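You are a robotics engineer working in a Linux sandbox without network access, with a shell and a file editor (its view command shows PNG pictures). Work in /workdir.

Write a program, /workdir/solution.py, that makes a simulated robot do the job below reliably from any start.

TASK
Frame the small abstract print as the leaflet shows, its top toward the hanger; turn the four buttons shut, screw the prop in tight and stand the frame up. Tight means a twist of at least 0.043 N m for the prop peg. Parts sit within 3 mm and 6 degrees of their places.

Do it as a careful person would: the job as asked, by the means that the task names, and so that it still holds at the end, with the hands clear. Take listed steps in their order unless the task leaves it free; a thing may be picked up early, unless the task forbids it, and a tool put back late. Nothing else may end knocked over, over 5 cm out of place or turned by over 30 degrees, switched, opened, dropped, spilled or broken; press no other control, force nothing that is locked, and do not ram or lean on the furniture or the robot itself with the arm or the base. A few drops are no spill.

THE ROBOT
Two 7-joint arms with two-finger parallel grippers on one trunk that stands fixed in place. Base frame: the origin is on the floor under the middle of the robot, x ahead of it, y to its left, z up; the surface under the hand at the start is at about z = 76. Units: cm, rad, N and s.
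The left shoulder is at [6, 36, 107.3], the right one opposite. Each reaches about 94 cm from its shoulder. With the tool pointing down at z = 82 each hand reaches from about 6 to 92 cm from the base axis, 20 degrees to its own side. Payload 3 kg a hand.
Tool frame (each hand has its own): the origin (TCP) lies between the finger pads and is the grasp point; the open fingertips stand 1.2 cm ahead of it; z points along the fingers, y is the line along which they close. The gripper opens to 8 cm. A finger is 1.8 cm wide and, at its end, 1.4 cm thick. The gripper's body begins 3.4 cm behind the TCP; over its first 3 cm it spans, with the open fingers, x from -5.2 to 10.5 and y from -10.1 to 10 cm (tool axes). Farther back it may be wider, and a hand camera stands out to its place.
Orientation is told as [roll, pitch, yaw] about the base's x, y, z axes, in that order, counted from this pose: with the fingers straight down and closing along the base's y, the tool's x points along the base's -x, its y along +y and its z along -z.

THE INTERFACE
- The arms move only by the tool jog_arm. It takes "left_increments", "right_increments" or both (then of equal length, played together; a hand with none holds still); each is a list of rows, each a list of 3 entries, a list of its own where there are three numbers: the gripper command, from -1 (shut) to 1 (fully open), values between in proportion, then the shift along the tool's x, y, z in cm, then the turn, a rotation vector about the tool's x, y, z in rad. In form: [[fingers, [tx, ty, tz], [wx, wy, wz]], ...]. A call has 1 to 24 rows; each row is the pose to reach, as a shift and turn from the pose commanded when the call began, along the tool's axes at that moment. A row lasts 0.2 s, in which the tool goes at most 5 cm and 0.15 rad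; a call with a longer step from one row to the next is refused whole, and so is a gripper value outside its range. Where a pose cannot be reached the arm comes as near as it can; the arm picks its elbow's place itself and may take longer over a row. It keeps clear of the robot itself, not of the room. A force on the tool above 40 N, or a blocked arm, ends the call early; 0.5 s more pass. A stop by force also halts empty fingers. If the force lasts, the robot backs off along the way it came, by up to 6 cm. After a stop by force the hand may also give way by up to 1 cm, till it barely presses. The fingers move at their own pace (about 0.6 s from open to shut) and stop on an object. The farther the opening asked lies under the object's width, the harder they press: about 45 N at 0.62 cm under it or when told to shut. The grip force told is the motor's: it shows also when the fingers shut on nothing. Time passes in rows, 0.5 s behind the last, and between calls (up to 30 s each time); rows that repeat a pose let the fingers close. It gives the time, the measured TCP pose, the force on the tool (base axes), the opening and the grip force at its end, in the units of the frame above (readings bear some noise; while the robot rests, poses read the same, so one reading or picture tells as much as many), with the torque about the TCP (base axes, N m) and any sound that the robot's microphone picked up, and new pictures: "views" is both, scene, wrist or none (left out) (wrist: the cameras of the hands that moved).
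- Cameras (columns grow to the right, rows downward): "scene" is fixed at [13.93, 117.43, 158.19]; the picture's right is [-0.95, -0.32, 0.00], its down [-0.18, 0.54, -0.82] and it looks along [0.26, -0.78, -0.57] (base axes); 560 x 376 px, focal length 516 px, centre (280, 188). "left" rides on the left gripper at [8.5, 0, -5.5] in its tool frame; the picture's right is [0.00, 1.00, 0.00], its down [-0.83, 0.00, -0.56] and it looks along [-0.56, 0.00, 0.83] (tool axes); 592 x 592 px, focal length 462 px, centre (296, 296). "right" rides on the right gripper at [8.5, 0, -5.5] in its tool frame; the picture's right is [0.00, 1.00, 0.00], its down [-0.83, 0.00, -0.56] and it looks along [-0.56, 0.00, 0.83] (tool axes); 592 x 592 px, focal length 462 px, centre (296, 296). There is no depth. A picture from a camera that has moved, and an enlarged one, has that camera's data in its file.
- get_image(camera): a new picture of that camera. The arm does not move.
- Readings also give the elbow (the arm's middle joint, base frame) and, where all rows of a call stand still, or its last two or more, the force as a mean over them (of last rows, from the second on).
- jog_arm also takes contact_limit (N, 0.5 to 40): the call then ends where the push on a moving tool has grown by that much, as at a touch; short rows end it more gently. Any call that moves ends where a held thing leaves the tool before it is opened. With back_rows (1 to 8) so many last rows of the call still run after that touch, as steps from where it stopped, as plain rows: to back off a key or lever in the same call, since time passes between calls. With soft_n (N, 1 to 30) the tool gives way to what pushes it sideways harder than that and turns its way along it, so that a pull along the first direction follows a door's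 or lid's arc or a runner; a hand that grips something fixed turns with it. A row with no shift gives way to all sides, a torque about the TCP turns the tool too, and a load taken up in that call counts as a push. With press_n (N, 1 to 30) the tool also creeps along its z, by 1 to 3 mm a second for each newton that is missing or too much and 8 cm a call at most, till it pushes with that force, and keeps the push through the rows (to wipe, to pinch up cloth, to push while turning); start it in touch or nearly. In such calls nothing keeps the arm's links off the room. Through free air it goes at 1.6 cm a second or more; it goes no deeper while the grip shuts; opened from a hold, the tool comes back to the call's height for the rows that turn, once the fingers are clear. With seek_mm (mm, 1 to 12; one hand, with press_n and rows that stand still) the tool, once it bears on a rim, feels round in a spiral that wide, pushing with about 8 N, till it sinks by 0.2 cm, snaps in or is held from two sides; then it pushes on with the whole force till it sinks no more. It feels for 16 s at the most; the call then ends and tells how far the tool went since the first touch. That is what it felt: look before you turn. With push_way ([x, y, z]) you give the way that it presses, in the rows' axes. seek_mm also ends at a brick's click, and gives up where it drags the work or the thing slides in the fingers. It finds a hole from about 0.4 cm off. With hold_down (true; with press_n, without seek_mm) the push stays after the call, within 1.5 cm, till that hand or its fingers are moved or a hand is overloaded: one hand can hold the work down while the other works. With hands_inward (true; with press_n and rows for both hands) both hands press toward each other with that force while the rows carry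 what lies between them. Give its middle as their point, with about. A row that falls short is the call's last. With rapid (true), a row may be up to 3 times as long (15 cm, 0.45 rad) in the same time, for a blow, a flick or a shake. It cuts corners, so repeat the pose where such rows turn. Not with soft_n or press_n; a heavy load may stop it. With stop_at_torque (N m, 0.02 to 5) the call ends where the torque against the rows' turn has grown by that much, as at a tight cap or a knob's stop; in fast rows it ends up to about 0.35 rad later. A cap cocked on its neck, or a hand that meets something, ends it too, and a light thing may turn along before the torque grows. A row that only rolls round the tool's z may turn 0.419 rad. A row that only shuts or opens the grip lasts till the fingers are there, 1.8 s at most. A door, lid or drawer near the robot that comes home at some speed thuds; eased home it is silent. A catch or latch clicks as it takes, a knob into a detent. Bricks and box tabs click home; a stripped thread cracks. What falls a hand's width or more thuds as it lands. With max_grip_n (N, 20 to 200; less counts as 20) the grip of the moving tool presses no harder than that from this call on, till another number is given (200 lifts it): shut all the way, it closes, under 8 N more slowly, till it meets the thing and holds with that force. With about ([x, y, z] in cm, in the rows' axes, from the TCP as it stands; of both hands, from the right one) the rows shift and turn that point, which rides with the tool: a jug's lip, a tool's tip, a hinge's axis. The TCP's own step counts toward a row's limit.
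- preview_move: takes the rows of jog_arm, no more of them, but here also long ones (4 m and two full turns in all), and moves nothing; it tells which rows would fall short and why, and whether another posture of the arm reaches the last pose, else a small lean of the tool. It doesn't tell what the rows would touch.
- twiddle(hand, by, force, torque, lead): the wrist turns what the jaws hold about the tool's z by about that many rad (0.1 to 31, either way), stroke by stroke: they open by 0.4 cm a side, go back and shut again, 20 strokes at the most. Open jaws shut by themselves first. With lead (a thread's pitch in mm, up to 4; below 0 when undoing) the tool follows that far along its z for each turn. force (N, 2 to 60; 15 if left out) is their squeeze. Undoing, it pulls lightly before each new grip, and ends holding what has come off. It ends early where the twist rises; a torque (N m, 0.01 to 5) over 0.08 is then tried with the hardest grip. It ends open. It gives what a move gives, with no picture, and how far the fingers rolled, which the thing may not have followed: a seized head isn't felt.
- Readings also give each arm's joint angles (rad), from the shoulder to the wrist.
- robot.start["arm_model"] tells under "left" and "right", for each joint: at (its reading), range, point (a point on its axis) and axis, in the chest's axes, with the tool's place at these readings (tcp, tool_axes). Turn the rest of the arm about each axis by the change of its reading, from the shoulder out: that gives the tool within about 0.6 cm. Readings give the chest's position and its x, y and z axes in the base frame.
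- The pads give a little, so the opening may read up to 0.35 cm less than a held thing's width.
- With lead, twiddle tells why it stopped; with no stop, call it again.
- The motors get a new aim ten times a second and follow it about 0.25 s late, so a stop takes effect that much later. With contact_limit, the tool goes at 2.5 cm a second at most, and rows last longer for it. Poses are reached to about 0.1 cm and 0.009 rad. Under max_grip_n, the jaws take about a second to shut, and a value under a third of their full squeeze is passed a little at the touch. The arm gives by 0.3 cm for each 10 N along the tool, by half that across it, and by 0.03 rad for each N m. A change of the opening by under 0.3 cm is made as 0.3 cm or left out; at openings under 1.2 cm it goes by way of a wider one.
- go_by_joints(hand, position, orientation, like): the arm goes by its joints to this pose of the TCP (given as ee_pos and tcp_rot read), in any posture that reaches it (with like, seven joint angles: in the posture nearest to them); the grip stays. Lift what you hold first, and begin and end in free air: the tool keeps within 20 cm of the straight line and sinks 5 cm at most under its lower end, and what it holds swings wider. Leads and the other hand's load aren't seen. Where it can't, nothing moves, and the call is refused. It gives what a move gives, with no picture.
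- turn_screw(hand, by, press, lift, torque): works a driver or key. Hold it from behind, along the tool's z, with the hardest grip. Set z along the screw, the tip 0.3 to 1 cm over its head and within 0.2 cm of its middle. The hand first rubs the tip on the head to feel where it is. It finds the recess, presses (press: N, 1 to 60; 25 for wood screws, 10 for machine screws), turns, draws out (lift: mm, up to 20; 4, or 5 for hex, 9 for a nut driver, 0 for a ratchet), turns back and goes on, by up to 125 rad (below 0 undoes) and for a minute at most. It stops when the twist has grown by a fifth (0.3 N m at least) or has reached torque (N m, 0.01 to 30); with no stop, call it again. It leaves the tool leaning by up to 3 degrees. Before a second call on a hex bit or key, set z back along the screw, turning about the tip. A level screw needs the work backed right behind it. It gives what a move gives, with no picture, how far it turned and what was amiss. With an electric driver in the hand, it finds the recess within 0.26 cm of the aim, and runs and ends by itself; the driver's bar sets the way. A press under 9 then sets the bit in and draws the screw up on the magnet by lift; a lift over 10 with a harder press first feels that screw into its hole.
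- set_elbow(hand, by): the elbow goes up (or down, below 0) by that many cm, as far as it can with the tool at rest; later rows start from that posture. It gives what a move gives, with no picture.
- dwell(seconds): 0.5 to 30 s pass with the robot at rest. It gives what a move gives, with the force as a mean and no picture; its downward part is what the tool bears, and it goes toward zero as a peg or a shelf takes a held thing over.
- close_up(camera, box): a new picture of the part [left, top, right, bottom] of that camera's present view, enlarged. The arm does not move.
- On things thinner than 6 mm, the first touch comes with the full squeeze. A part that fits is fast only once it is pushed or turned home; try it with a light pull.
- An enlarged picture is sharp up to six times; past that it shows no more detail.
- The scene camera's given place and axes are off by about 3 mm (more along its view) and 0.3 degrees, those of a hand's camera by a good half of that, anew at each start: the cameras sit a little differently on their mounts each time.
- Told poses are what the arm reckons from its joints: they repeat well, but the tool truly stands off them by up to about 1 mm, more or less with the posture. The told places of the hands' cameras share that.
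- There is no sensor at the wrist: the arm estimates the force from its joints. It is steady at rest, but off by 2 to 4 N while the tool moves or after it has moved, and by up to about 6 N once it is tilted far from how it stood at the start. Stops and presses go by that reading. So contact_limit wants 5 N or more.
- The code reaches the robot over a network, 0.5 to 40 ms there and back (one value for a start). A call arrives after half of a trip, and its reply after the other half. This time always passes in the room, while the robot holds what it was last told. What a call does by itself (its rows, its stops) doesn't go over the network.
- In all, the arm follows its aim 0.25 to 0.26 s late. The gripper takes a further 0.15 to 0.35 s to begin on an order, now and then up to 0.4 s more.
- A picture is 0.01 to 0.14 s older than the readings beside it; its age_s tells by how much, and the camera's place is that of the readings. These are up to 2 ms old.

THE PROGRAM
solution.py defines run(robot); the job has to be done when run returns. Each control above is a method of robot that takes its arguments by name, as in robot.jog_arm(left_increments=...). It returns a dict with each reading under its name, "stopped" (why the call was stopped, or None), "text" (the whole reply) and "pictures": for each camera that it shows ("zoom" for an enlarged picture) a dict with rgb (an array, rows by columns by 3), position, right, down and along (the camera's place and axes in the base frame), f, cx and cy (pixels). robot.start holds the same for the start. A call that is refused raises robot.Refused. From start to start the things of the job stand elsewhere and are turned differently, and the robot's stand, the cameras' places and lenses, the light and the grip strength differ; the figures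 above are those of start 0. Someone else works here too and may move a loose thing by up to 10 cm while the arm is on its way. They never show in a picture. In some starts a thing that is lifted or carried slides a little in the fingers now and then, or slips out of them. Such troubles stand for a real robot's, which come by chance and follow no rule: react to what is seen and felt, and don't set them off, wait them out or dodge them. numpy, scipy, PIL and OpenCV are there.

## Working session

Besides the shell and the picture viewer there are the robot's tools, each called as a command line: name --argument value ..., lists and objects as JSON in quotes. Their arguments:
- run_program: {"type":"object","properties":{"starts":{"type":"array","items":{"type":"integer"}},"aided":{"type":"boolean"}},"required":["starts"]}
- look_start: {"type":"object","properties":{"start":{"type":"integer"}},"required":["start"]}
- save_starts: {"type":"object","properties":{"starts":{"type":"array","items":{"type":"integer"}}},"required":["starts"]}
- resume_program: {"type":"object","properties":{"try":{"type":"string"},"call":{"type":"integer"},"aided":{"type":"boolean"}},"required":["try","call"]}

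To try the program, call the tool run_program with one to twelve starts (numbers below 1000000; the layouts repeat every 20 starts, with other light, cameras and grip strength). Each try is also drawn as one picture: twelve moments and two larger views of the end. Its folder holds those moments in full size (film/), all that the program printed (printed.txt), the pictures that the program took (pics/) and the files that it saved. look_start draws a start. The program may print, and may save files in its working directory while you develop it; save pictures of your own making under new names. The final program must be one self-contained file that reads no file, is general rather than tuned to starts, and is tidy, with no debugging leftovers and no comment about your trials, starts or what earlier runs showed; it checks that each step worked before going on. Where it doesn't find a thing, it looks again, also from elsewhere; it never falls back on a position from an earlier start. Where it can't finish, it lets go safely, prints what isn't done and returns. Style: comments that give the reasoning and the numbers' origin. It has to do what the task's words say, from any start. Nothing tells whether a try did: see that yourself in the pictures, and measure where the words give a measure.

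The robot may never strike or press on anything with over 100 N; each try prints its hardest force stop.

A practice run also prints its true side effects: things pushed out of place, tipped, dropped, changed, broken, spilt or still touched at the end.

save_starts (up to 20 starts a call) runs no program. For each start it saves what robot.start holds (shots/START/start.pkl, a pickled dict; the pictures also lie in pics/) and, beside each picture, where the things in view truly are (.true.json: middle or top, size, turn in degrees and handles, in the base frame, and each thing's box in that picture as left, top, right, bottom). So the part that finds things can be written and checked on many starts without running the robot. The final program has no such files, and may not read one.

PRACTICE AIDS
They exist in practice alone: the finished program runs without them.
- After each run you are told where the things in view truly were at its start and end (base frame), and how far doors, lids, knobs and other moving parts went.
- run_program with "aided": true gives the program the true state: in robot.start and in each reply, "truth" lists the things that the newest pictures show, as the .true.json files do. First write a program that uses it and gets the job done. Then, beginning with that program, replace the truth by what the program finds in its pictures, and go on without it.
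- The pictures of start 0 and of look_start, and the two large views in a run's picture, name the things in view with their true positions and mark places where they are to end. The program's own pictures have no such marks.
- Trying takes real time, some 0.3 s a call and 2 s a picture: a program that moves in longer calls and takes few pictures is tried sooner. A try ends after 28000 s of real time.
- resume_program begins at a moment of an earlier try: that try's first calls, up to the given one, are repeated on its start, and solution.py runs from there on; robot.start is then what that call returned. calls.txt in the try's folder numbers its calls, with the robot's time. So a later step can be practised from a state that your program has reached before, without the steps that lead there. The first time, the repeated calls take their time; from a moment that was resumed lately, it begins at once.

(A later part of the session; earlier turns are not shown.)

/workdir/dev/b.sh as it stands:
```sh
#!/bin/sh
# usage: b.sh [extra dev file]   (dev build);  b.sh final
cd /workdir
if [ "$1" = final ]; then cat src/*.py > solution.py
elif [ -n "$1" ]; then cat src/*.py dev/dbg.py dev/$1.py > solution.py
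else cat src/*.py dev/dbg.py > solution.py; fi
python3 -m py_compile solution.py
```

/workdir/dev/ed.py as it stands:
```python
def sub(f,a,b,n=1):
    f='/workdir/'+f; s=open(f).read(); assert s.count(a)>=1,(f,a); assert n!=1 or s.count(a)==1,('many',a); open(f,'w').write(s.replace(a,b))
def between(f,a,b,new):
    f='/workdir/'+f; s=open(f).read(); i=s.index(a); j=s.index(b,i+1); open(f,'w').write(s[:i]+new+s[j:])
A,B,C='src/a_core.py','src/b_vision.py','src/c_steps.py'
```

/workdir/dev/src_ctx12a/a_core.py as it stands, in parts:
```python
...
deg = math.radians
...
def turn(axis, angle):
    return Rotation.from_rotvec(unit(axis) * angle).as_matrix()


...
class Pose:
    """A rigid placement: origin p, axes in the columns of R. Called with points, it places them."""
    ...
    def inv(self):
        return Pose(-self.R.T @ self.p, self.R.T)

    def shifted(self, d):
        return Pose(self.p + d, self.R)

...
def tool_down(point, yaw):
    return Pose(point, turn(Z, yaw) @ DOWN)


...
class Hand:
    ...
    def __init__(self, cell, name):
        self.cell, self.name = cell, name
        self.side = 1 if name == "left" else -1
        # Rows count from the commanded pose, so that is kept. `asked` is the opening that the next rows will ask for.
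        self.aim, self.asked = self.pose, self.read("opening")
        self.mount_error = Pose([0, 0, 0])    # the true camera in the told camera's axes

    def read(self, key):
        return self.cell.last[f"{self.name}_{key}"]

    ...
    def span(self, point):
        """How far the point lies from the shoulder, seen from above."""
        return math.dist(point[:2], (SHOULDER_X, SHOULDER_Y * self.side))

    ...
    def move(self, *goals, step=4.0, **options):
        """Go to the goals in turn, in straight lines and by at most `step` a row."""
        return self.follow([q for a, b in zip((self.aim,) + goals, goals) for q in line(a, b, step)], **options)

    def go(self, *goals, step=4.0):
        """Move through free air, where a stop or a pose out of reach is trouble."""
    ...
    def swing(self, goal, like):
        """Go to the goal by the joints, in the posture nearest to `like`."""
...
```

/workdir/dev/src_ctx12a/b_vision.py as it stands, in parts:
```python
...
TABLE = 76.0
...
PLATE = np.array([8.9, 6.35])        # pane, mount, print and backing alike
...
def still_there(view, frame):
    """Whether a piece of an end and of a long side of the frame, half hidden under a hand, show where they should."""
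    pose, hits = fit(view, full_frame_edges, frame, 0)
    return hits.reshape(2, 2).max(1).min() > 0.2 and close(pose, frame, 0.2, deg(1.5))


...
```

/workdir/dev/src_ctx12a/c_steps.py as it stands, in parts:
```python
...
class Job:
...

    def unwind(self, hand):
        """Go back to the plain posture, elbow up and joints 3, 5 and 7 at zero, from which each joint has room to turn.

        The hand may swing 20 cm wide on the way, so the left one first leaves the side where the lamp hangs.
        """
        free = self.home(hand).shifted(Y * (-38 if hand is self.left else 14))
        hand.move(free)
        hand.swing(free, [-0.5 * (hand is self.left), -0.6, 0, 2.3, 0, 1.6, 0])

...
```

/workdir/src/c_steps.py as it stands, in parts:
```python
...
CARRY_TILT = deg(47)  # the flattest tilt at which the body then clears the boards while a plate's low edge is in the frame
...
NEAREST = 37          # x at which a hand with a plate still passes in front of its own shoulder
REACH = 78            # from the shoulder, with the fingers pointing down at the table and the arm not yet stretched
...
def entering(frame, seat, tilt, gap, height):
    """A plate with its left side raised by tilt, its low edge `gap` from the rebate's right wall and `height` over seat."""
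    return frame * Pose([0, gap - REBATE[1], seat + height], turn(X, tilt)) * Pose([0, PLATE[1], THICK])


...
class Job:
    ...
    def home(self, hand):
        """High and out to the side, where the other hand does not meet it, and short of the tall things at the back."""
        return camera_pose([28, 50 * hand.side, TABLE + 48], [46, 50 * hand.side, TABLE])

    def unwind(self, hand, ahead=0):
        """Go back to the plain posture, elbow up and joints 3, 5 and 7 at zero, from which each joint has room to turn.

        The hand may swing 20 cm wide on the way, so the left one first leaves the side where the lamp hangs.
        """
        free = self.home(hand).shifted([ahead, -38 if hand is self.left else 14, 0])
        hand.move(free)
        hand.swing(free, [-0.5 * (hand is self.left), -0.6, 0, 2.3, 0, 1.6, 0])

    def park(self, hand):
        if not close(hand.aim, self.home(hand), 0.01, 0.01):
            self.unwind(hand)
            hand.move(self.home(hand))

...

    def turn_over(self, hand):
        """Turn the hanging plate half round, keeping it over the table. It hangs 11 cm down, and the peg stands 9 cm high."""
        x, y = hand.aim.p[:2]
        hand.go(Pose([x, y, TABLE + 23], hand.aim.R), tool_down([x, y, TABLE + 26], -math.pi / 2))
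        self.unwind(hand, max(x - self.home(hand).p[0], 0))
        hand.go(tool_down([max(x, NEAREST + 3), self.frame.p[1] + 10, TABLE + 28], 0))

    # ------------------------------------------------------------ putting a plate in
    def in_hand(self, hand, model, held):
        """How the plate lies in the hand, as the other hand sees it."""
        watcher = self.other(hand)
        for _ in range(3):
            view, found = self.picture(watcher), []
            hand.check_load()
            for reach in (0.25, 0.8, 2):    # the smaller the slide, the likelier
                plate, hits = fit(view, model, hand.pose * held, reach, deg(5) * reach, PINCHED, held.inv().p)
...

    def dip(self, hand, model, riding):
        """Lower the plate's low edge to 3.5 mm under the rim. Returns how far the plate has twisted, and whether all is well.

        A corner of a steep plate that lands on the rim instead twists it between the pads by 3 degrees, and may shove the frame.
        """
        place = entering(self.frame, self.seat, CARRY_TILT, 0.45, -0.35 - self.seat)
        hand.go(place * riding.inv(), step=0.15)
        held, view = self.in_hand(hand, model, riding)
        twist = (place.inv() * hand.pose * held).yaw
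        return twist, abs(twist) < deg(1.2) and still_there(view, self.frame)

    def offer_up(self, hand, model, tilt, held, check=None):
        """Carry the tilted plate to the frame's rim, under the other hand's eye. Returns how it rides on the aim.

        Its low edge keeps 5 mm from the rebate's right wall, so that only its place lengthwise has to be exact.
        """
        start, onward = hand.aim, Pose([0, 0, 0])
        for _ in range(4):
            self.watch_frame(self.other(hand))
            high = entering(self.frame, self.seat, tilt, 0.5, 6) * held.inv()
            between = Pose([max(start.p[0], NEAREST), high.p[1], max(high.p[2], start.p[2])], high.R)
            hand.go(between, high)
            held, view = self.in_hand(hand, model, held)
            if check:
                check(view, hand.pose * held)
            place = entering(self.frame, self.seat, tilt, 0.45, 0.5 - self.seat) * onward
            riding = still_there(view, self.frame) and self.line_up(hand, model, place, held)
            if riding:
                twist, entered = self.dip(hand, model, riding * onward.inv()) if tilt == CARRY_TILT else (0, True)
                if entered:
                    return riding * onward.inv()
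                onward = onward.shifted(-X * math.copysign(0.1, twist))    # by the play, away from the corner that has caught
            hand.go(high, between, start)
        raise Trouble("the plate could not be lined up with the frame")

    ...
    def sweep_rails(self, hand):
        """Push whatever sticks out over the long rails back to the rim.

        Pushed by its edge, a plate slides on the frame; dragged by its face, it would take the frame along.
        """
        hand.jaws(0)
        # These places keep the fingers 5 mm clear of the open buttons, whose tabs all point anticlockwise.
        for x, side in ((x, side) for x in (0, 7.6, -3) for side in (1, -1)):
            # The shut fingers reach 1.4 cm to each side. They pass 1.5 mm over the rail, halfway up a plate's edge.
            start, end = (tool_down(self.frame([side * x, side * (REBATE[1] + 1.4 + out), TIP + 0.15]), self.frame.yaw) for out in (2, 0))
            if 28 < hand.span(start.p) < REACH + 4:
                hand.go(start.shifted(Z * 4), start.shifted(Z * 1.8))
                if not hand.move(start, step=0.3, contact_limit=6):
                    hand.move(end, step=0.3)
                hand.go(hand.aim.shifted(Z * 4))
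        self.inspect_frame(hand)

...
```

run_program --starts '[12,3,5]' --aided true

```text
start 12: the program ran to its end; ended at 495 s after 292 calls; force stops 1, the hardest at 40 N; side effects: none; picture: runs/090_start12/film.png
truly, at the start (base frame, cm): small photo frame middle [37.4, 17.0, 77.1], turned 89.0 degrees; small pane middle [32.2, 51.1, 78.7], turned -90.0 degrees; window mount middle [32.1, 35.1, 78.7], turned -90.0 degrees; small abstract print middle [31.0, -4.3, 78.7], turned -92.0 degrees; small backing board middle [30.4, -20.3, 79.2], turned 88.0 degrees; prop peg middle [43.5, -12.8, 80.7], turned -92.0 degrees; spray bottle trigger middle [47.4, 58.6, 98.5], turned to -0.0 degrees (shut 0.0, open 20.0); spray bottle middle [48.0, 55.0, 89.5], turned -80.0 degrees; lower left turn button middle [43.3, 9.7, 78.6], turned to 0.0 degrees (shut 0.0, open 180.0); lower right turn button middle [41.5, 24.1, 78.6], turned to 0.0 degrees (shut 0.0, open 180.0); sand abstract print middle [65.6, -8.3, 76.0], its own corners [[51.5, 3.1, 76.0], [50.2, -17.9, 76.0], [79.8, -19.7, 76.0], [81.1, 1.3, 76.0]], 100% lying open; kitten print middle [65.9, -8.2, 76.1], its own corners [[51.6, 3.1, 76.1], [50.5, -17.9, 76.1], [80.1, -19.4, 76.1], [81.2, 1.5, 76.1]], 100% lying open; dry-wipe marker middle [52.6, 44.6, 76.9], turned -108.0 degrees; rust abstract print middle [66.1, -8.1, 76.1], its own corners [[51.7, 3.1, 76.1], [50.7, -17.9, 76.1], [80.4, -19.2, 76.1], [81.4, 1.8, 76.1]], 100% lying open; pane board middle [32.1, 43.1, 77.3], turned -90.0 degrees; marker cap middle [57.5, 43.0, 76.9], turned -108.0 degrees
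truly, at the end (base frame, cm): small photo frame middle [34.6, 13.8, 77.1], turned 92.0 degrees; small abstract print middle [34.5, 13.8, 77.7], turned -88.0 degrees; small backing board middle [34.6, 13.7, 78.5], turned 92.0 degrees; prop peg middle [43.5, -12.8, 80.7], turned -92.0 degrees; spray bottle trigger middle [47.4, 58.6, 98.5], turned to -0.0 degrees (shut 0.0, open 20.0); spray bottle middle [48.0, 55.0, 89.5], turned -80.0 degrees; pane board middle [32.1, 43.1, 77.3], turned -90.0 degrees; dry-wipe marker middle [52.6, 44.6, 76.9], turned -108.0 degrees
truly, parts that move: spray bottle trigger turns from 0 (shut) to 20 (open) degrees: -0 at the start, -0 to -0 on the way, -0 at the end; lower left turn button turns from 0 (shut) to 180 (open) degrees: 0 at the start, 0 to 0 on the way, 0 at the end; lower right turn button turns from 0 (shut) to 180 (open) degrees: 0 at the start, 0 to 0 on the way, 0 at the end; upper right turn button turns from 0 (shut) to 180 (open) degrees: 0 at the start, 0 to 0 on the way, 0 at the end; left table drawer slides from 0 (shut) to 340 (open) mm: 0 at the start, 0 to 0 on the way, 0 at the end; upper left turn button turns from 0 (shut) to 180 (open) degrees: 0 at the start, 0 to 0 on the way, 0 at the end
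177 STOP ['draw', 'pick_by_edge'] stopped in row 2 (left hand): the force on the tool passed its limit at 40 N (th
Stopped: end of test. Not done: the buttons, the peg, standing the frame up.
draw(0.0 0.7) pinch1.47 deep1.5  |off+0.20 dip0.5 1.04 0.43 0.05 0.03 |shallow slid(-0.27 0.18 -0.1) |off-0.00 0.03 0.04 draw(-0.6 0.7) draw(-0.6 0.7) pinch1.44 deep3.5 REFUSED  |off+0.20 dip0.7 0.53 0.20 0.02 0.01  |off-0.00 0.04 0.04

start 3: the program ran to its end; ended at 545 s after 313 calls; force stops 0; side effects: none; picture: runs/090_start3/film.png
truly, at the start (base frame, cm): small photo frame middle [65.6, 4.6, 77.1], turned 91.0 degrees; small pane middle [57.3, 38.8, 78.7], turned -92.0 degrees; window mount middle [56.7, 22.8, 78.7], turned -92.0 degrees; small abstract print middle [57.2, -18.0, 78.7], turned -90.0 degrees; small backing board middle [57.3, -34.0, 79.2], turned 90.0 degrees; prop peg middle [69.9, -26.0, 80.7], turned -90.0 degrees; spray bottle trigger middle [72.4, 48.6, 98.5], turned to -0.0 degrees (shut 0.0, open 20.0); spray bottle middle [73.0, 45.0, 89.5], turned -80.0 degrees; print board middle [59.7, -25.9, 77.6], turned -90.0 degrees; pane board middle [57.0, 30.8, 77.3], turned -92.0 degrees; upper right turn button middle [58.9, 11.6, 78.6], turned to 0.0 degrees (shut 0.0, open 180.0); lower right turn button middle [69.4, 11.9, 78.6], turned to 0.0 degrees (shut 0.0, open 180.0); dry-wipe marker middle [77.6, 34.6, 76.9], turned -108.0 degrees; marker cap middle [82.5, 33.0, 76.9], turned -108.0 degrees; upper left turn button middle [61.2, -2.7, 78.6], turned to 0.0 degrees (shut 0.0, open 180.0); tumbler middle [88.0, 36.0, 80.6], turned -90.0 degrees
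truly, at the end (base frame, cm): small photo frame middle [57.3, 0.7, 77.1], turned 93.0 degrees; small abstract print middle [57.2, 0.6, 77.7], turned -87.0 degrees; small backing board middle [57.3, 0.6, 78.5], turned 93.0 degrees; spray bottle trigger middle [72.4, 48.6, 98.5], turned to -0.0 degrees (shut 0.0, open 20.0)
truly, parts that move: spray bottle trigger turns from 0 (shut) to 20 (open) degrees: -0 at the start, -0 to -0 on the way, -0 at the end; upper right turn button turns from 0 (shut) to 180 (open) degrees: 0 at the start, 0 to 0 on the way, 0 at the end; lower right turn button turns from 0 (shut) to 180 (open) degrees: 0 at the start, 0 to 0 on the way, 0 at the end; upper left turn button turns from 0 (shut) to 180 (open) degrees: 0 at the start, 0 to 0 on the way, 0 at the end; lower left turn button turns from 0 (shut) to 180 (open) degrees: 0 at the start, 0 to 0 on the way, 0 at the end; left table drawer slides from 0 (shut) to 340 (open) mm: 0 at the start, 0 to 0 on the way, 0 at the end; right table drawer slides from 0 (shut) to 340 (open) mm: 0 at the start, 0 to 0 on the way, 0 at the end
Stopped: end of test. Not done: the buttons, the peg, standing the frame up.
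draw(0.0 0.7) draw(0.0 0.3) pinch1.47 deep3.5  |off+0.20 ih(0.2 -0.5) dip0.3 0.99 0.39 0.02 -0.00 |shallow  |off-0.00 0.99 1.03 0.01 -0.00 draw(-0.7 0.7) pinch1.45 deep3.5  |off-0.20 dip-0.3 0.20 0.52 -0.00 -0.01  |off+0.00 0.05 0.05

start 5: the program ran to its end; ended at 436 s after 271 calls; force stops 0; side effects: none; picture: runs/090_start5/film.png
truly, at the start (base frame, cm): small photo frame middle [53.0, 20.0, 77.1], turned 90.0 degrees; small pane middle [46.0, 53.1, 78.7], turned -92.0 degrees; window mount middle [45.5, 37.1, 78.7], turned -92.0 degrees; small abstract print middle [46.3, 2.5, 78.7], turned -88.0 degrees; small backing board middle [47.0, -13.5, 79.2], turned 92.0 degrees; prop peg middle [59.3, -5.1, 80.7], turned -87.0 degrees; upper right turn button middle [46.5, 27.2, 78.6], turned to 0.0 degrees (shut 0.0, open 180.0); print board middle [49.1, -5.4, 77.6], turned -88.0 degrees; lower right turn button middle [57.0, 27.2, 78.6], turned to 0.0 degrees (shut 0.0, open 180.0); upper left turn button middle [48.5, 12.8, 78.6], turned to 0.0 degrees (shut 0.0, open 180.0); pane board middle [45.8, 45.1, 77.3], turned -92.0 degrees; lower left turn button middle [59.0, 12.8, 78.6], turned to 0.0 degrees (shut 0.0, open 180.0); checked cloth middle [69.9, -18.2, 76.6], its own corners [[76.4, -22.8, 76.5], [78.1, -25.6, 76.3], [78.7, -25.0, 76.1], [70.2, -17.1, 77.0]], 26% lying open; spray bottle trigger middle [62.4, 63.6, 98.5], turned to -0.0 degrees (shut 0.0, open 20.0); left table drawer middle [54.7, 34.0, 67.1], slid to 0.0 (shut 0.0, open 34.0); spray bottle middle [63.0, 60.0, 89.5], turned -80.0 degrees
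truly, at the end (base frame, cm): small photo frame middle [58.1, 19.4, 77.1], turned 89.0 degrees; small pane middle [58.2, 19.4, 77.1], turned -91.0 degrees; window mount middle [58.2, 19.4, 77.4], turned -92.0 degrees; small abstract print middle [46.0, 5.7, 79.4], turned -92.0 degrees; small backing board middle [47.0, -13.5, 79.2], turned 92.0 degrees; prop peg middle [59.3, -5.1, 80.7], turned -87.0 degrees; spray bottle trigger middle [62.4, 63.6, 98.5], turned to -0.0 degrees (shut 0.0, open 20.0); pane board middle [45.8, 45.1, 77.3], turned -92.0 degrees; spray bottle middle [63.0, 60.0, 89.5], turned -80.0 degrees
truly, parts that move: upper right turn button turns from 0 (shut) to 180 (open) degrees: 0 at the start, 0 to 0 on the way, 0 at the end; lower right turn button turns from 0 (shut) to 180 (open) degrees: 0 at the start, 0 to 0 on the way, 0 at the end; upper left turn button turns from 0 (shut) to 180 (open) degrees: 0 at the start, 0 to 0 on the way, 0 at the end; lower left turn button turns from 0 (shut) to 180 (open) degrees: 0 at the start, 0 to 0 on the way, 0 at the end; spray bottle trigger turns from 0 (shut) to 20 (open) degrees: -0 at the start, -0 to -0 on the way, -0 at the end; left table drawer slides from 0 (shut) to 340 (open) mm: 0 at the start, 0 to 0 on the way, 0 at the end; right table drawer slides from 0 (shut) to 340 (open) mm: 0 at the start, 0 to 0 on the way, 0 at the end
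28 SHORT right [ 55.3  20.1 103.9] [ 49.5  19.9 110.1]  can: row 4 (row 4: the arm is stretched; short by 1.0 cm and 0.017 rad)']
Stopped: the print is nowhere to be seen. Not done: the print, the backing, the buttons, the peg, standing the frame up.
draw(0.0 0.7) pinch1.45 deep3.5  |off-0.20 dip-0.4 2.12 2.15 2.05 1.35 T(-0.0 0.8 -0.1 y0 t7) >T(-0.0 0.2 -0.3 y0 t6) 1.11 1.11 T(-0.0 0.1 -1.0 y0 t0) >T(-0.0 0.1 -1.0 y0 t0) 0.06 0.06 |shallow  |off+0.00 0.03 0.03
```

```bash
cd /workdir && grep -B14 -A5 -E "^177 " runs/090_start12/log.txt | cut -c1-190; echo; grep -E -B3 -A3 "REFUSED" runs/090_start12/log.txt | cut -c1-170; echo ==5; awk '/dip</{f=1} f' runs/090_start5/log.txt | grep -v -E "fit |park|unwind" | head -75 | cut -c1-130
```

```text
164 l jog feel<<genexpr> [40.24 14.49 81.23] F [1.6 0.2 0.9] w 7.6 q [0.0, 0.2, 0.4, 2.7, -0.3, 0.3, 0.8] 
165 l jog feel<<genexpr> [40.28 14.54 78.79] F [0.1 0.3 4.2] w 7.6 q [0.1, 0.3, 0.3, 2.7, -0.4, 0.2, 0.9] 
    feel 0.04
166 l jog settle<put [40.32 14.52 88.64] F [0.6 0.  1.2] w 7.6 q [-0.0, -0.1, 0.6, 2.7, 0.1, 0.5, 0.5] 
167 r jog unwind<park [ 34.89 -35.97 116.67] F [-2.6 -1.9  0.8] w 8.0 q [-0.1, -0.7, 0.1, 2.4, 0.0, 1.6, -0.0] 
168 r go_ unwind<park [ 35.   -36.   116.67] F [-1.8  0.6  0.2] w 8.0 q [-0.1, -0.7, 0.1, 2.4, 0.0, 1.6, -0.1] 
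169 r jog park<bring_print [ 34.97 -50.02 116.63] F [-2.7 -0.1 -0.9] w 8.0 q [-0.2, -0.6, -0.1, 2.4, -0.2, 1.6, -0.3] 
170 l jog unwind<pick_by_edge [ 34.98  11.92 116.64] F [ 0.3  0.  -1. ] w 7.6 q [0.1, -0.5, 0.4, 2.2, 0.3, 1.6, 0.4] 
171 l go_ unwind<pick_by_edge [ 35.03  11.95 116.64] F [ 0.9  1.1 -0.9] w 7.6 q [0.0, -0.5, 0.5, 2.2, 0.3, 1.6, 0.4] 
172 l jog look_down<measure [ 33.75   1.53 104.15] F [1.5 0.7 0.7] w 7.6 q [0.1, -0.1, 0.6, 2.3, 0.6, 1.4, 0.4] 
174 pic left look_down<measure<measure_plate
    fit cool_edges [31.04 -4.37 78.9 ] -2.47 d [-0.26  0.03 -0.  ] [ 0.  -0.  -0.1] [1. 1. 1. 1.]
175 l jog draw<pick_by_edge [31.05 -4.44 80.8 ] F [-0.2  0.4  1.3] w 6.0 q [0.4, 0.4, 0.5, 2.4, -0.5, 0.4, 1.3] 
176 l jog land<draw [31.09 -4.37 80.12] F [-0.4  2.6  6.6] w 6.02 q [0.4, 0.4, 0.5, 2.4, -0.5, 0.4, 1.3] 
177 l jog draw<pick_by_edge [31.1  -4.36 80.16] F [0.1 0.6 1.7] w 6.0 q [0.4, 0.4, 0.5, 2.4, -0.5, 0.4, 1.3] stopped in row 2 (left hand): the force on the tool passed its limit at 40 N (the
178 l jog draw<pick_by_edge [31.1  -4.32 88.07] F [1.  1.  0.9] w 6.0 q [0.3, 0.2, 0.7, 2.5, -0.2, 0.5, 1.1] 
179 l jog unwind<pick_by_edge [ 34.85  11.96 116.64] F [ 0.8 -0.2  0.4] w 6.0 q [0.2, -0.5, 0.4, 2.3, 0.3, 1.6, 0.4] 
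180 l go_ unwind<pick_by_edge [ 35.    11.94 116.64] F [ 0.3 -1.   1.4] w 6.0 q [0.0, -0.5, 0.5, 2.2, 0.3, 1.6, 0.4] 
181 l jog look_down<measure [ 32.96   2.29 104.1 ] F [2.3 0.5 0.3] w 6.0 q [0.1, -0.2, 0.6, 2.3, 0.6, 1.4, 0.3] 
183 pic left look_down<measure<measure_plate

206 l jog turn_over<bring_print [ 30.56  -3.91 102.  ] F [1.5 0.9 0. ] w 0.3 q [-1.2, 0.3, 2.3, 2.4, -0.3, 0.9, -0.4] 
      T print [34.1, 12.0, 112.8] 179.0 90 [104.5, 121.0]
207 l jog unwind<turn_over [ 34.93  11.97 116.71] F [0.8 0.  0.5] w 0.3 q [-1.7, 0.6, 2.5, 2.3, -0.2, 1.5, 0.9] 
   REFUSED go_by_joints it found no way there; nothing moved
      T print [40.1, 24.6, 99.9] -67.0 90 [93.6, 106.3]
208 l jog turn_over<bring_print [ 40.02  24.66 103.99] F [1.9 0.1 0.7] w 0.3 q [-2.0, 0.8, 2.4, 2.7, -0.6, 1.2, 0.8] 
209 r jog measure<measure_frame [ 45.17  -1.74 101.12] F [-1.3 -0.7  3.3] w 8.0 q [0.1, -0.0, 0.3, 2.5, 1.6, 1.0, 0.8] 
==5
110 l jog dip<offer_up [58.04 20.78 85.68] F [ 0.2 -1.2  4.6] w 0.3 q [0.1, 0.4, 0.0, 2.2, 1.1, 0.8, -0.8] 
113 pic right in_hand<dip<offer_up
    still True [1.  1.  0.7 1. ] [-0.01  0.03  0.  ] -0.06
      T frame [58.1, 19.5, 77.1] 89.0 0 [76.0, 78.3]
      T pane [57.8, 17.7, 82.2] -95.0 45 [77.0, 87.3]
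114 l jog lay_in<bring_pane [58.09 20.6  85.03] F [0.4 0.4 7.1] w 0.34 q [0.1, 0.4, 0.0, 2.2, 1.1, 0.8, -0.8] 
      T pane [57.9, 17.9, 82.0] -96.0 42 [77.0, 86.9]
115 l jog lay_in<bring_pane [58.19 20.66 85.16] F [-0.4 -0.3  0.3] w 1.5 q [0.1, 0.4, 0.0, 2.2, 1.1, 0.8, -0.8] 
      T pane [58.0, 20.3, 78.9] -92.0 17 [77.0, 80.9]
116 l jog lay_in<bring_pane [57.97 23.38 80.9 ] F [0.2 0.1 0.9] w 5.53 q [0.3, 0.4, -0.1, 2.2, 0.8, 0.5, -0.5] 
      T pane [58.0, 21.3, 78.9] -92.0 17 [77.0, 80.9]
117 l jog lay_in<bring_pane [57.93 24.36 80.94] F [ 0.7 -0.1 -1. ] w 5.53 q [0.3, 0.4, -0.1, 2.3, 0.8, 0.5, -0.5] 
      T pane [58.0, 20.4, 78.5] -90.0 11 [77.0, 80.0]
118 l jog lay_in<bring_pane [57.9  24.35 84.96] F [ 0.4  0.8 -0.7] w 5.51 q [0.3, 0.3, -0.1, 2.3, 0.7, 0.6, -0.4] 
      T pane [58.1, 20.3, 78.3] -91.0 11 [77.0, 79.6]
119 l jog feel<<genexpr> [62.58 19.78 81.19] F [ 0.3 -0.5  0.4] w 7.62 q [0.6, 0.6, -0.3, 2.1, 0.3, 0.6, 0.1] 
121 l jog feel<<genexpr> [62.69 19.84 80.57] F [-0.4 -0.4  2.3] w 7.62 q [0.6, 0.6, -0.3, 2.1, 0.3, 0.6, 0.1] stopped in row 4 (le
    feel 2.12
122 l jog feel<<genexpr> [53.55 19.83 81.23] F [-0.5  0.2  0.6] w 7.62 q [0.7, 0.4, -0.3, 2.4, 0.3, 0.4, 0.1] 
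123 l jog feel<<genexpr> [53.56 19.82 80.6 ] F [0.9 0.4 0.3] w 7.62 q [0.7, 0.4, -0.3, 2.4, 0.3, 0.4, 0.1] stopped in row 4 (left 
    feel 2.15
124 l jog settle<put [53.6  19.75 90.54] F [-1.1 -0.6 -0.2] w 7.62 q [0.7, 0.1, -0.4, 2.4, 0.1, 0.6, 0.3] 
128 l jog look_down<measure [ 57.56  19.76 104.47] F [-1.3 -0.8  0.6] w 7.62 q [0.6, 0.3, -0.4, 1.8, 0.2, 1.6, 0.2] 
130 pic left look_down<measure<measure_frame
131 l jog feel<<genexpr> [62.62 19.27 81.15] F [-1.7 -1.3  1.4] w 7.62 q [0.7, 0.6, -0.4, 2.0, 0.4, 0.6, 0.0] 
133 l jog feel<<genexpr> [62.58 19.43 80.5 ] F [-0.5  0.1  2.6] w 7.62 q [0.7, 0.6, -0.4, 2.1, 0.4, 0.6, 0.0] stopped in row 5 (le
    feel 2.05
134 l jog feel<<genexpr> [53.44 19.69 81.17] F [-0.9  0.2  0.4] w 7.62 q [0.7, 0.4, -0.4, 2.4, 0.4, 0.4, 0.1] 
      T pane [58.1, 20.1, 77.9] -91.0 7 [77.0, 78.8]
135 l jog feel<<genexpr> [53.42 19.57 79.8 ] F [-1.6 -0.7  2.5] w 7.62 q [0.7, 0.4, -0.3, 2.4, 0.4, 0.4, 0.0] stopped in row 9 (le
    feel 1.35
136 l jog settle<put [53.46 19.67 89.73] F [0.  0.7 0.1] w 7.62 q [0.8, 0.2, -0.5, 2.4, 0.1, 0.6, 0.2] 
137 l jog look_down<measure [ 57.55  19.54 104.48] F [-1.2  1.4  1.7] w 7.62 q [0.7, 0.3, -0.5, 1.8, 0.2, 1.6, 0.2] 
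139 pic left look_down<measure<measure_frame
140 l jog sweep_rails<_sw2 [ 57.55  19.53 104.46] F [-1.1  1.4  1.6] w 0.0 q [0.7, 0.3, -0.5, 1.8, 0.2, 1.6, 0.2] 
141 l jog sweep_rails<_sw2 [58.33 29.53 81.24] F [0.3 0.8 1.3] w 0.0 q [0.6, 0.4, -0.4, 2.3, 0.4, 0.5, -0.2] 
143 l jog sweep_rails<_sw2 [58.36 29.44 79.5 ] F [-0.3 -0.5  0.7] w 0.0 q [0.6, 0.5, -0.4, 2.3, 0.4, 0.5, -0.2] 
      T pane [58.1, 19.8, 77.7] -91.0 6 [77.0, 78.5]
144 l jog sweep_rails<_sw2 [58.26 27.45 79.48] F [ 1.  -0.1  1.3] w 0.0 q [0.6, 0.5, -0.4, 2.3, 0.4, 0.5, -0.2] 
145 l jog sweep_rails<_sw2 [58.24 27.53 83.51] F [ 0.5 -0.5  0.3] w 0.0 q [0.6, 0.4, -0.5, 2.3, 0.3, 0.5, -0.1] 
147 l jog sweep_rails<_sw2 [57.84  9.6  81.47] F [ 0.8 -1.1  1.7] w 0.0 q [0.8, 0.5, -0.4, 2.1, 0.4, 0.6, 0.2] 
148 l jog sweep_rails<_sw2 [57.8   9.61 79.63] F [ 0.2 -0.2  0.8] w 0.0 q [0.8, 0.6, -0.3, 2.1, 0.4, 0.5, 0.2] 
149 l jog sweep_rails<_sw2 [57.91 11.6  79.63] F [-0.5 -1.   1.9] w 0.0 q [0.8, 0.6, -0.3, 2.1, 0.4, 0.5, 0.1] 
150 l jog sweep_rails<_sw2 [57.89 11.63 83.67] F [ 0.3 -0.6 -0.5] w 0.0 q [0.9, 0.5, -0.4, 2.1, 0.4, 0.6, 0.2] 
151 l jog sweep_rails<_sw2 [65.85 29.13 81.38] F [ 0.4 -0.5  0. ] w 0.0 q [0.5, 0.6, -0.4, 2.0, 0.4, 0.6, -0.2] 
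152 l jog sweep_rails<_sw2 [65.9  29.17 79.63] F [-0.7 -0.5  0.4] w 0.0 q [0.5, 0.6, -0.4, 2.0, 0.4, 0.6, -0.2] 
153 l jog sweep_rails<_sw2 [65.82 27.18 79.59] F [ 0.1 -0.1  1.1] w 0.0 q [0.5, 0.6, -0.4, 2.0, 0.4, 0.6, -0.2] 
154 l jog sweep_rails<_sw2 [65.77 27.14 83.62] F [-0.1 -0.4  0.5] w 0.0 q [0.6, 0.6, -0.4, 2.0, 0.4, 0.7, -0.1] 
155 l jog sweep_rails<_sw2 [50.2   9.8  81.47] F [ 0.5 -1.6  0.5] w 0.0 q [1.0, 0.4, -0.4, 2.3, 0.4, 0.5, 0.3] 
      T print [46.2, 3.0, 81.1] -87.0 27 [78.0, 84.1]
156 l jog sweep_rails<_sw2 [50.25  9.8  79.72] F [2.1 0.9 2. ] w 0.0 q [0.9, 0.5, -0.4, 2.3, 0.4, 0.4, 0.2] 
      T print [46.2, 4.9, 79.1] -88.0 9 [78.0, 80.3]
157 l jog sweep_rails<_sw2 [50.33 11.8  79.68] F [-0.2 -0.8  0.2] w 0.0 q [0.9, 0.4, -0.4, 2.4, 0.4, 0.4, 0.2] 
      T print [46.2, 4.9, 78.7] -88.0 0 [78.6, 78.9]
158 l jog sweep_rails<_sw2 [50.29 11.8  83.67] F [-0.8 -0.3 -0.3] w 0.0 q [1.0, 0.3, -0.4, 2.4, 0.3, 0.5, 0.3] 
159 l jog sweep_rails<_sw2 [55.32 29.42 81.37] F [-0.6 -0.6 -0.2] w 0.0 q [0.6, 0.4, -0.4, 2.4, 0.4, 0.4, -0.2] 
160 l jog sweep_rails<_sw2 [55.33 29.37 79.61] F [-0.2 -0.3  1.5] w 0.0 q [0.6, 0.4, -0.4, 2.4, 0.5, 0.4, -0.2] 
161 l jog sweep_rails<_sw2 [55.23 27.32 79.6 ] F [0.4 0.  0.6] w 0.0 q [0.6, 0.4, -0.4, 2.4, 0.4, 0.4, -0.2] 
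162 l jog sweep_rails<_sw2 [55.2  27.35 83.6 ] F [-1.9 -1.2 -0.3] w 0.0 q [0.7, 0.3, -0.5, 2.4, 0.3, 0.5, -0.1] 
163 l jog sweep_rails<_sw2 [60.83  9.47 81.44] F [ 1.  -1.   0.8] w 0.0 q [0.8, 0.6, -0.4, 2.0, 0.4, 0.6, 0.2] 
165 l jog sweep_rails<_sw2 [60.88  9.61 79.65] F [-0.4 -0.2  1.7] w 0.0 q [0.8, 0.6, -0.4, 2.0, 0.4, 0.6, 0.2] 
166 l jog sweep_rails<_sw2 [60.89 11.54 79.63] F [ 0.5 -0.3  1.5] w 0.0 q [0.8, 0.6, -0.4, 2.0, 0.4, 0.6, 0.1] 
167 l jog sweep_rails<_sw2 [60.9  11.57 83.63] F [-0.2 -1.   1.4] w 0.0 q [0.8, 0.5, -0.4, 2.0, 0.4, 0.6, 0.2] 
168 l jog look_down<measure [ 57.53  19.54 104.58] F [-1.9  0.5  1.3] w 0.0 q [0.7, 0.3, -0.5, 1.8, 0.2, 1.6, 0.2] 
170 pic left look_down<measure<measure_frame
171 l jog feel<<genexpr> [62.53 19.3  81.24] F [ 0.5 -1.4  1.7] w 7.58 q [0.7, 0.6, -0.4, 2.0, 0.4, 0.6, -0.0] 
172 l jog feel<<genexpr> [62.57 19.36 79.56] F [-1.  -0.4  2.8] w 7.56 q [0.7, 0.6, -0.4, 2.0, 0.5, 0.6, -0.0] stopped in row 13 (
    feel 1.11
173 l jog feel<<genexpr> [53.55 19.6  81.14] F [-0.8 -0.1  1. ] w 7.58 q [0.8, 0.4, -0.4, 2.4, 0.4, 0.4, -0.0] 
175 l jog feel<<genexpr> [53.57 19.62 79.56] F [ 0.1 -0.5  2.9] w 7.58 q [0.8, 0.4, -0.4, 2.4, 0.4, 0.4, -0.0] stopped in row 11 (
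    feel 1.11
      T pane [58.1, 19.5, 77.1] -91.0 0 [77.0, 77.3]
176 l jog settle<put [52.58 19.57 79.31] F [-0.6 -0.3  0. ] w 7.58 q [0.8, 0.4, -0.4, 2.4, 0.4, 0.4, -0.0] 
177 l jog settle<put [52.56 19.44 79.31] F [-0.3 -0.6  0.7] w 7.58 q [0.8, 0.4, -0.4, 2.4, 0.4, 0.4, 0.0] 
178 l jog settle<put [52.56 19.48 89.34] F [-0.5 -0.4  0.8] w 7.58 q [0.9, 0.2, -0.6, 2.4, 0.2, 0.6, 0.2] 
```

```bash
cd /workdir && cat > /tmp/e.py <<'EOF'
exec(open('/workdir/dev/ed.py').read())
between(C,'    def turn_over(self, hand):','    # ------------------------------------------------------------ putting a plate in','''    def turn_over(self, hand):
        """Turn the hanging plate half round, keeping it over the table. It hangs 11 cm down, and the peg stands 9 cm high."""
        x, y = hand.aim.p[:2]
        hand.go(Pose([x, y, TABLE + 23], hand.aim.R), tool_down([x, y, TABLE + 26], -math.pi / 2))
        turned = tool_down([max(x, NEAREST + 3), self.frame.p[1] + 10, TABLE + 32], 0)
        hand.swing(turned, hand.plain)
        hand.go(turned)

''')
between(C,'    def unwind(self, hand, ahead=0):','    def park(self, hand):','''    def unwind(self, hand):
        """Go back to the plain posture. The hand may swing 20 cm wide, so the left one first leaves the side where the lamp hangs."""
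        free = self.home(hand).shifted(Y * (-38 if hand is self.left else 14))
        hand.move(free)
        hand.swing(free, hand.plain)

''')
sub(A,'''        self.mount_error = Pose([0, 0, 0])    # the true camera in the told camera's axes
''','''        self.mount_error = Pose([0, 0, 0])    # the true camera in the told camera's axes
        # Elbow up and joints 3, 5 and 7 at zero: from this posture each joint has room to turn.
        self.plain = [-0.5 * (name == "left"), -0.6, 0, 2.3, 0, 1.6, 0]
''')
between(C,'    def dip(self, hand, model, riding):','    def offer_up(','''    def dip(self, hand, model, riding):
        """Lower the plate's low edge up to 7 mm under the rim. Returns how far the plate has twisted, and whether all is well.

        If a corner lands on the rim instead, the arm gives by 2 mm; then the plate twists between the pads or shoves the frame.
        """
        place = entering(self.frame, self.seat, CARRY_TILT, 0.45, max(-0.7 - self.seat, 0.1))
        hand.go(place * riding.inv(), step=0.15)
        held, view = self.in_hand(hand, model, riding)
        twist = (place.inv() * hand.pose * held).yaw
        return twist, abs(twist) < deg(1) and still_there(view, self.frame)

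''')
sub(C,'''            if 28 < hand.span(start.p) < REACH + 4:
''','''            over_board = any(all(abs(place.inv()(start.p)[:2]) < PLATE + 2) for place in self.places.values())
            if 28 < hand.span(start.p) < REACH + 4 and not over_board:
''')
EOF
python3 /tmp/e.py && dev/b.sh shallow
```

```text
(no output)
```

run_program --starts '[12,13,5,9]' --aided true

```text
start 12: the program ran to its end; ended at 509 s after 287 calls; force stops 0; side effects: none; picture: runs/091_start12/film.png
truly, at the start (base frame, cm): small photo frame middle [37.4, 17.0, 77.1], turned 89.0 degrees; small pane middle [32.2, 51.1, 78.7], turned -90.0 degrees; window mount middle [32.1, 35.1, 78.7], turned -90.0 degrees; small abstract print middle [31.0, -4.3, 78.7], turned -92.0 degrees; small backing board middle [30.4, -20.3, 79.2], turned 88.0 degrees; prop peg middle [43.5, -12.8, 80.7], turned -92.0 degrees; spray bottle trigger middle [47.4, 58.6, 98.5], turned to -0.0 degrees (shut 0.0, open 20.0); spray bottle middle [48.0, 55.0, 89.5], turned -80.0 degrees; lower left turn button middle [43.3, 9.7, 78.6], turned to 0.0 degrees (shut 0.0, open 180.0); lower right turn button middle [41.5, 24.1, 78.6], turned to 0.0 degrees (shut 0.0, open 180.0); sand abstract print middle [65.6, -8.3, 76.0], its own corners [[51.5, 3.1, 76.0], [50.2, -17.9, 76.0], [79.8, -19.7, 76.0], [81.1, 1.3, 76.0]], 100% lying open; kitten print middle [65.9, -8.2, 76.1], its own corners [[51.6, 3.1, 76.1], [50.5, -17.9, 76.1], [80.1, -19.4, 76.1], [81.2, 1.5, 76.1]], 100% lying open; dry-wipe marker middle [52.6, 44.6, 76.9], turned -108.0 degrees; rust abstract print middle [66.1, -8.1, 76.1], its own corners [[51.7, 3.1, 76.1], [50.7, -17.9, 76.1], [80.4, -19.2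, 76.1], [81.4, 1.8, 76.1]], 100% lying open; pane board middle [32.1, 43.1, 77.3], turned -90.0 degrees; marker cap middle [57.5, 43.0, 76.9], turned -108.0 degrees
truly, at the end (base frame, cm): small photo frame middle [34.6, 13.5, 77.1], turned 92.0 degrees; small abstract print middle [34.5, 13.5, 77.7], turned -88.0 degrees; small backing board middle [34.6, 13.4, 78.5], turned 92.0 degrees; prop peg middle [43.5, -12.8, 80.7], turned -92.0 degrees; spray bottle trigger middle [47.4, 58.6, 98.5], turned to -0.0 degrees (shut 0.0, open 20.0); spray bottle middle [48.0, 55.0, 89.5], turned -80.0 degrees; pane board middle [32.1, 43.1, 77.3], turned -90.0 degrees; dry-wipe marker middle [52.6, 44.6, 76.9], turned -108.0 degrees
truly, parts that move: spray bottle trigger turns from 0 (shut) to 20 (open) degrees: -0 at the start, -0 to -0 on the way, -0 at the end; lower left turn button turns from 0 (shut) to 180 (open) degrees: 0 at the start, 0 to 0 on the way, 0 at the end; lower right turn button turns from 0 (shut) to 180 (open) degrees: 0 at the start, 0 to 0 on the way, 0 at the end; upper right turn button turns from 0 (shut) to 180 (open) degrees: 0 at the start, 0 to 0 on the way, 0 at the end; left table drawer slides from 0 (shut) to 340 (open) mm: 0 at the start, 0 to 0 on the way, 0 at the end; upper left turn button turns from 0 (shut) to 180 (open) degrees: 0 at the start, 0 to 0 on the way, 0 at the end
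195 STOP ['deepen', 'pick_by_edge'] stopped in row 19 (left hand): the force on the tool changed by as much as was a
Stopped: end of test. Not done: the buttons, the peg, standing the frame up.
draw(0.0 0.7) pinch1.50 deep1.5  |off+0.20 dip0.7 1.04 0.41 0.05 0.05 |shallow  |off-0.00 1.03 0.98 0.03 0.06 draw(-1.0 0.7) pinch1.45 deep3.5 REFUSED  |off+0.20 dip0.8 0.54 0.22 0.03 0.05  |off-0.00 0.02 0.04

start 13: the program ran to its end; ended at 476 s after 287 calls; force stops 0; side effects: none; picture: runs/091_start13/film.png
truly, at the start (base frame, cm): small photo frame middle [35.8, 12.1, 77.1], turned 75.0 degrees; small pane middle [32.1, 48.4, 78.7], turned -91.0 degrees; window mount middle [32.0, 32.4, 78.7], turned -91.0 degrees; small abstract print middle [31.6, -12.6, 78.7], turned -90.0 degrees; small backing board middle [31.5, -28.6, 79.2], turned 90.0 degrees; prop peg middle [44.4, -20.7, 80.7], turned -90.0 degrees; spray bottle trigger middle [47.4, 53.6, 98.5], turned to -0.0 degrees (shut 0.0, open 20.0); spray bottle middle [48.0, 50.0, 89.5], turned -80.0 degrees; lower left turn button middle [39.8, 3.6, 78.6], turned to 0.0 degrees (shut 0.0, open 180.0); dry-wipe marker middle [52.6, 39.6, 76.9], turned -108.0 degrees; marker cap middle [57.5, 38.0, 76.9], turned -108.0 degrees; tumbler middle [63.0, 41.0, 80.6], turned -90.0 degrees; upper left turn button middle [29.6, 6.3, 78.6], turned to 0.0 degrees (shut 0.0, open 180.0); lower right turn button middle [41.5, 18.1, 78.6], turned to 0.0 degrees (shut 0.0, open 180.0); print board middle [34.1, -20.7, 77.6], turned -90.0 degrees; pane board middle [32.1, 40.4, 77.3], turned -91.0 degrees
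truly, at the end (base frame, cm): small photo frame middle [34.9, 8.3, 77.1], turned 89.0 degrees; small abstract print middle [34.8, 8.3, 77.7], turned -91.0 degrees; small backing board middle [34.9, 8.3, 78.5], turned 89.0 degrees; prop peg middle [44.3, -20.7, 80.7], turned -90.0 degrees; spray bottle trigger middle [47.4, 53.6, 98.5], turned to -0.0 degrees (shut 0.0, open 20.0); spray bottle middle [48.0, 50.0, 89.5], turned -80.0 degrees; pane board middle [32.1, 40.4, 77.3], turned -91.0 degrees; dry-wipe marker middle [52.6, 39.6, 76.9], turned -108.0 degrees
truly, parts that move: spray bottle trigger turns from 0 (shut) to 20 (open) degrees: -0 at the start, -0 to -0 on the way, -0 at the end; lower left turn button turns from 0 (shut) to 180 (open) degrees: 0 at the start, 0 to 0 on the way, 0 at the end; upper left turn button turns from 0 (shut) to 180 (open) degrees: 0 at the start, 0 to 0 on the way, 0 at the end; lower right turn button turns from 0 (shut) to 180 (open) degrees: 0 at the start, 0 to 0 on the way, 0 at the end; upper right turn button turns from 0 (shut) to 180 (open) degrees: 0 at the start, 0 to 0 on the way, 0 at the end; left table drawer slides from 0 (shut) to 340 (open) mm: 0 at the start, 0 to 0 on the way, 0 at the end
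Stopped: end of test. Not done: the buttons, the peg, standing the frame up.
draw(0.0 0.7) draw(0.0 0.4) pinch1.42 deep1.4  |off+0.20 dip1.0!  |off+0.20 dip-0.3 0.02 0.03 |shallow  |off+0.00 0.04 0.03 draw(-1.0 0.7) pinch1.44 deep3.5 ih(0.5 0.0)  |off+0.20 dip0.8 0.53 0.19 0.01 0.02  |off+0.00 0.04 0.03

start 5: the program ran to its end; ended at 508 s after 291 calls; force stops 0; side effects: none; picture: runs/091_start5/film.png
truly, at the start (base frame, cm): small photo frame middle [53.0, 20.0, 77.1], turned 90.0 degrees; small pane middle [46.0, 53.1, 78.7], turned -92.0 degrees; window mount middle [45.5, 37.1, 78.7], turned -92.0 degrees; small abstract print middle [46.3, 2.5, 78.7], turned -88.0 degrees; small backing board middle [47.0, -13.5, 79.2], turned 92.0 degrees; prop peg middle [59.3, -5.1, 80.7], turned -87.0 degrees; upper right turn button middle [46.5, 27.2, 78.6], turned to 0.0 degrees (shut 0.0, open 180.0); print board middle [49.1, -5.4, 77.6], turned -88.0 degrees; lower right turn button middle [57.0, 27.2, 78.6], turned to 0.0 degrees (shut 0.0, open 180.0); upper left turn button middle [48.5, 12.8, 78.6], turned to 0.0 degrees (shut 0.0, open 180.0); pane board middle [45.8, 45.1, 77.3], turned -92.0 degrees; lower left turn button middle [59.0, 12.8, 78.6], turned to 0.0 degrees (shut 0.0, open 180.0); checked cloth middle [69.9, -18.2, 76.6], its own corners [[76.4, -22.8, 76.5], [78.1, -25.6, 76.3], [78.7, -25.0, 76.1], [70.2, -17.1, 77.0]], 26% lying open; spray bottle trigger middle [62.4, 63.6, 98.5], turned to -0.0 degrees (shut 0.0, open 20.0); left table drawer middle [54.7, 34.0, 67.1], slid to 0.0 (shut 0.0, open 34.0); spray bottle middle [63.0, 60.0, 89.5], turned -80.0 degrees
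truly, at the end (base frame, cm): small photo frame middle [46.0, 18.9, 77.1], turned 88.0 degrees; small abstract print middle [45.9, 18.8, 77.7], turned -92.0 degrees; small backing board middle [46.0, 18.8, 78.5], turned 88.0 degrees; prop peg middle [59.3, -5.1, 80.7], turned -87.0 degrees; spray bottle trigger middle [62.4, 63.6, 98.5], turned to -0.0 degrees (shut 0.0, open 20.0); pane board middle [45.8, 45.1, 77.3], turned -92.0 degrees; spray bottle middle [63.0, 60.0, 89.5], turned -80.0 degrees
truly, parts that move: upper right turn button turns from 0 (shut) to 180 (open) degrees: 0 at the start, 0 to 0 on the way, 0 at the end; lower right turn button turns from 0 (shut) to 180 (open) degrees: 0 at the start, 0 to 0 on the way, 0 at the end; upper left turn button turns from 0 (shut) to 180 (open) degrees: 0 at the start, 0 to 0 on the way, 0 at the end; lower left turn button turns from 0 (shut) to 180 (open) degrees: 0 at the start, 0 to 0 on the way, 0 at the end; spray bottle trigger turns from 0 (shut) to 20 (open) degrees: -0 at the start, -0 to -0 on the way, -0 at the end; left table drawer slides from 0 (shut) to 340 (open) mm: 0 at the start, 0 to 0 on the way, 0 at the end; right table drawer slides from 0 (shut) to 340 (open) mm: 0 at the start, 0 to 0 on the way, 0 at the end
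28 SHORT right [ 55.3  20.1 103.9] [ 49.5  19.9 110.1]  can: row 4 (row 4: the arm is stretched; short by 1.0 cm and 0.017 rad)']
Stopped: end of test. Not done: the buttons, the peg, standing the frame up.
draw(0.0 0.7) pinch1.42 deep3.5  |off-0.20 ih(-0.2 -2.1) dip-0.1 1.31 1.31 0.07 0.04 |shallow  |off+0.00 0.04 0.02 draw(-1.6 0.6) pinch1.45 deep3.5  |off-0.20 dip-0.7 0.19 0.56 0.01 0.04  |off-0.00 0.07 0.04

start 9: the program ran to its end; ended at 493 s after 284 calls; force stops 0; side effects: none; picture: runs/091_start9/film.png
truly, at the start (base frame, cm): small photo frame middle [74.2, 5.7, 77.1], turned 87.0 degrees; small pane middle [66.0, 40.4, 78.7], turned -85.0 degrees; window mount middle [67.4, 24.5, 78.7], turned -85.0 degrees; small abstract print middle [66.4, -13.5, 78.7], turned -87.0 degrees; small backing board middle [67.4, -29.4, 79.2], turned 93.0 degrees; prop peg middle [79.6, -20.9, 80.7], turned -87.0 degrees; print board middle [69.4, -21.3, 77.6], turned -87.0 degrees; upper left turn button middle [69.3, -1.3, 78.6], turned to 0.0 degrees (shut 0.0, open 180.0); pane board middle [66.7, 32.4, 77.3], turned -85.0 degrees; upper right turn button middle [68.0, 13.2, 78.6], turned to 0.0 degrees (shut 0.0, open 180.0); right table drawer middle [74.7, -38.3, 67.1], slid to 0.0 (shut 0.0, open 34.0); checked cloth middle [89.8, -33.2, 76.6], its own corners [[96.4, -37.8, 76.5], [98.1, -40.6, 76.3], [98.6, -40.0, 76.1], [90.2, -32.1, 76.9]], 26% lying open; lower left turn button middle [79.8, -1.8, 78.6], turned to 0.0 degrees (shut 0.0, open 180.0); spray bottle trigger middle [82.4, 48.6, 98.5], turned to -0.0 degrees (shut 0.0, open 20.0)
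truly, at the end (base frame, cm): small photo frame middle [62.0, 5.9, 77.1], turned 89.0 degrees; small abstract print middle [61.9, 5.8, 77.7], turned -91.0 degrees; small backing board middle [61.9, 5.8, 78.5], turned 89.0 degrees; prop peg middle [79.6, -20.9, 80.7], turned -87.0 degrees
truly, parts that move: upper left turn button turns from 0 (shut) to 180 (open) degrees: 0 at the start, 0 to 0 on the way, 0 at the end; upper right turn button turns from 0 (shut) to 180 (open) degrees: 0 at the start, 0 to 0 on the way, 0 at the end; right table drawer slides from 0 (shut) to 340 (open) mm: 0 at the start, 0 to 0 on the way, 0 at the end; lower left turn button turns from 0 (shut) to 180 (open) degrees: 0 at the start, 0 to 0 on the way, 0 at the end; spray bottle trigger turns from 0 (shut) to 20 (open) degrees: -0 at the start, -0 to -0 on the way, -0 at the end; lower right turn button turns from 0 (shut) to 180 (open) degrees: 0 at the start, 0 to 0 on the way, 0 at the end; left table drawer slides from 0 (shut) to 340 (open) mm: 0 at the start, 0 to 0 on the way, 0 at the end
31 SHORT right [ 72.5  14.7 102.9] [ 68.7  11.8 104.3]  can: row 8 (row 8: the arm is stretched; short by 0.7 cm and 0.052 rad)']
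Stopped: end of test. Not done: the buttons, the peg, standing the frame up.
draw(-0.1 0.7) pinch1.39 deep3.5  |off-0.20 dip-0.7 1.24 1.23 0.07 0.07 |shallow ih(-0.3 0.0)  |off+0.00 0.06 0.06 draw(-2.0 0.6) pinch1.41 deep3.5  |off+0.20 dip0.5 0.39 0.20 0.02 0.03  |off+0.00 0.04 0.04
```

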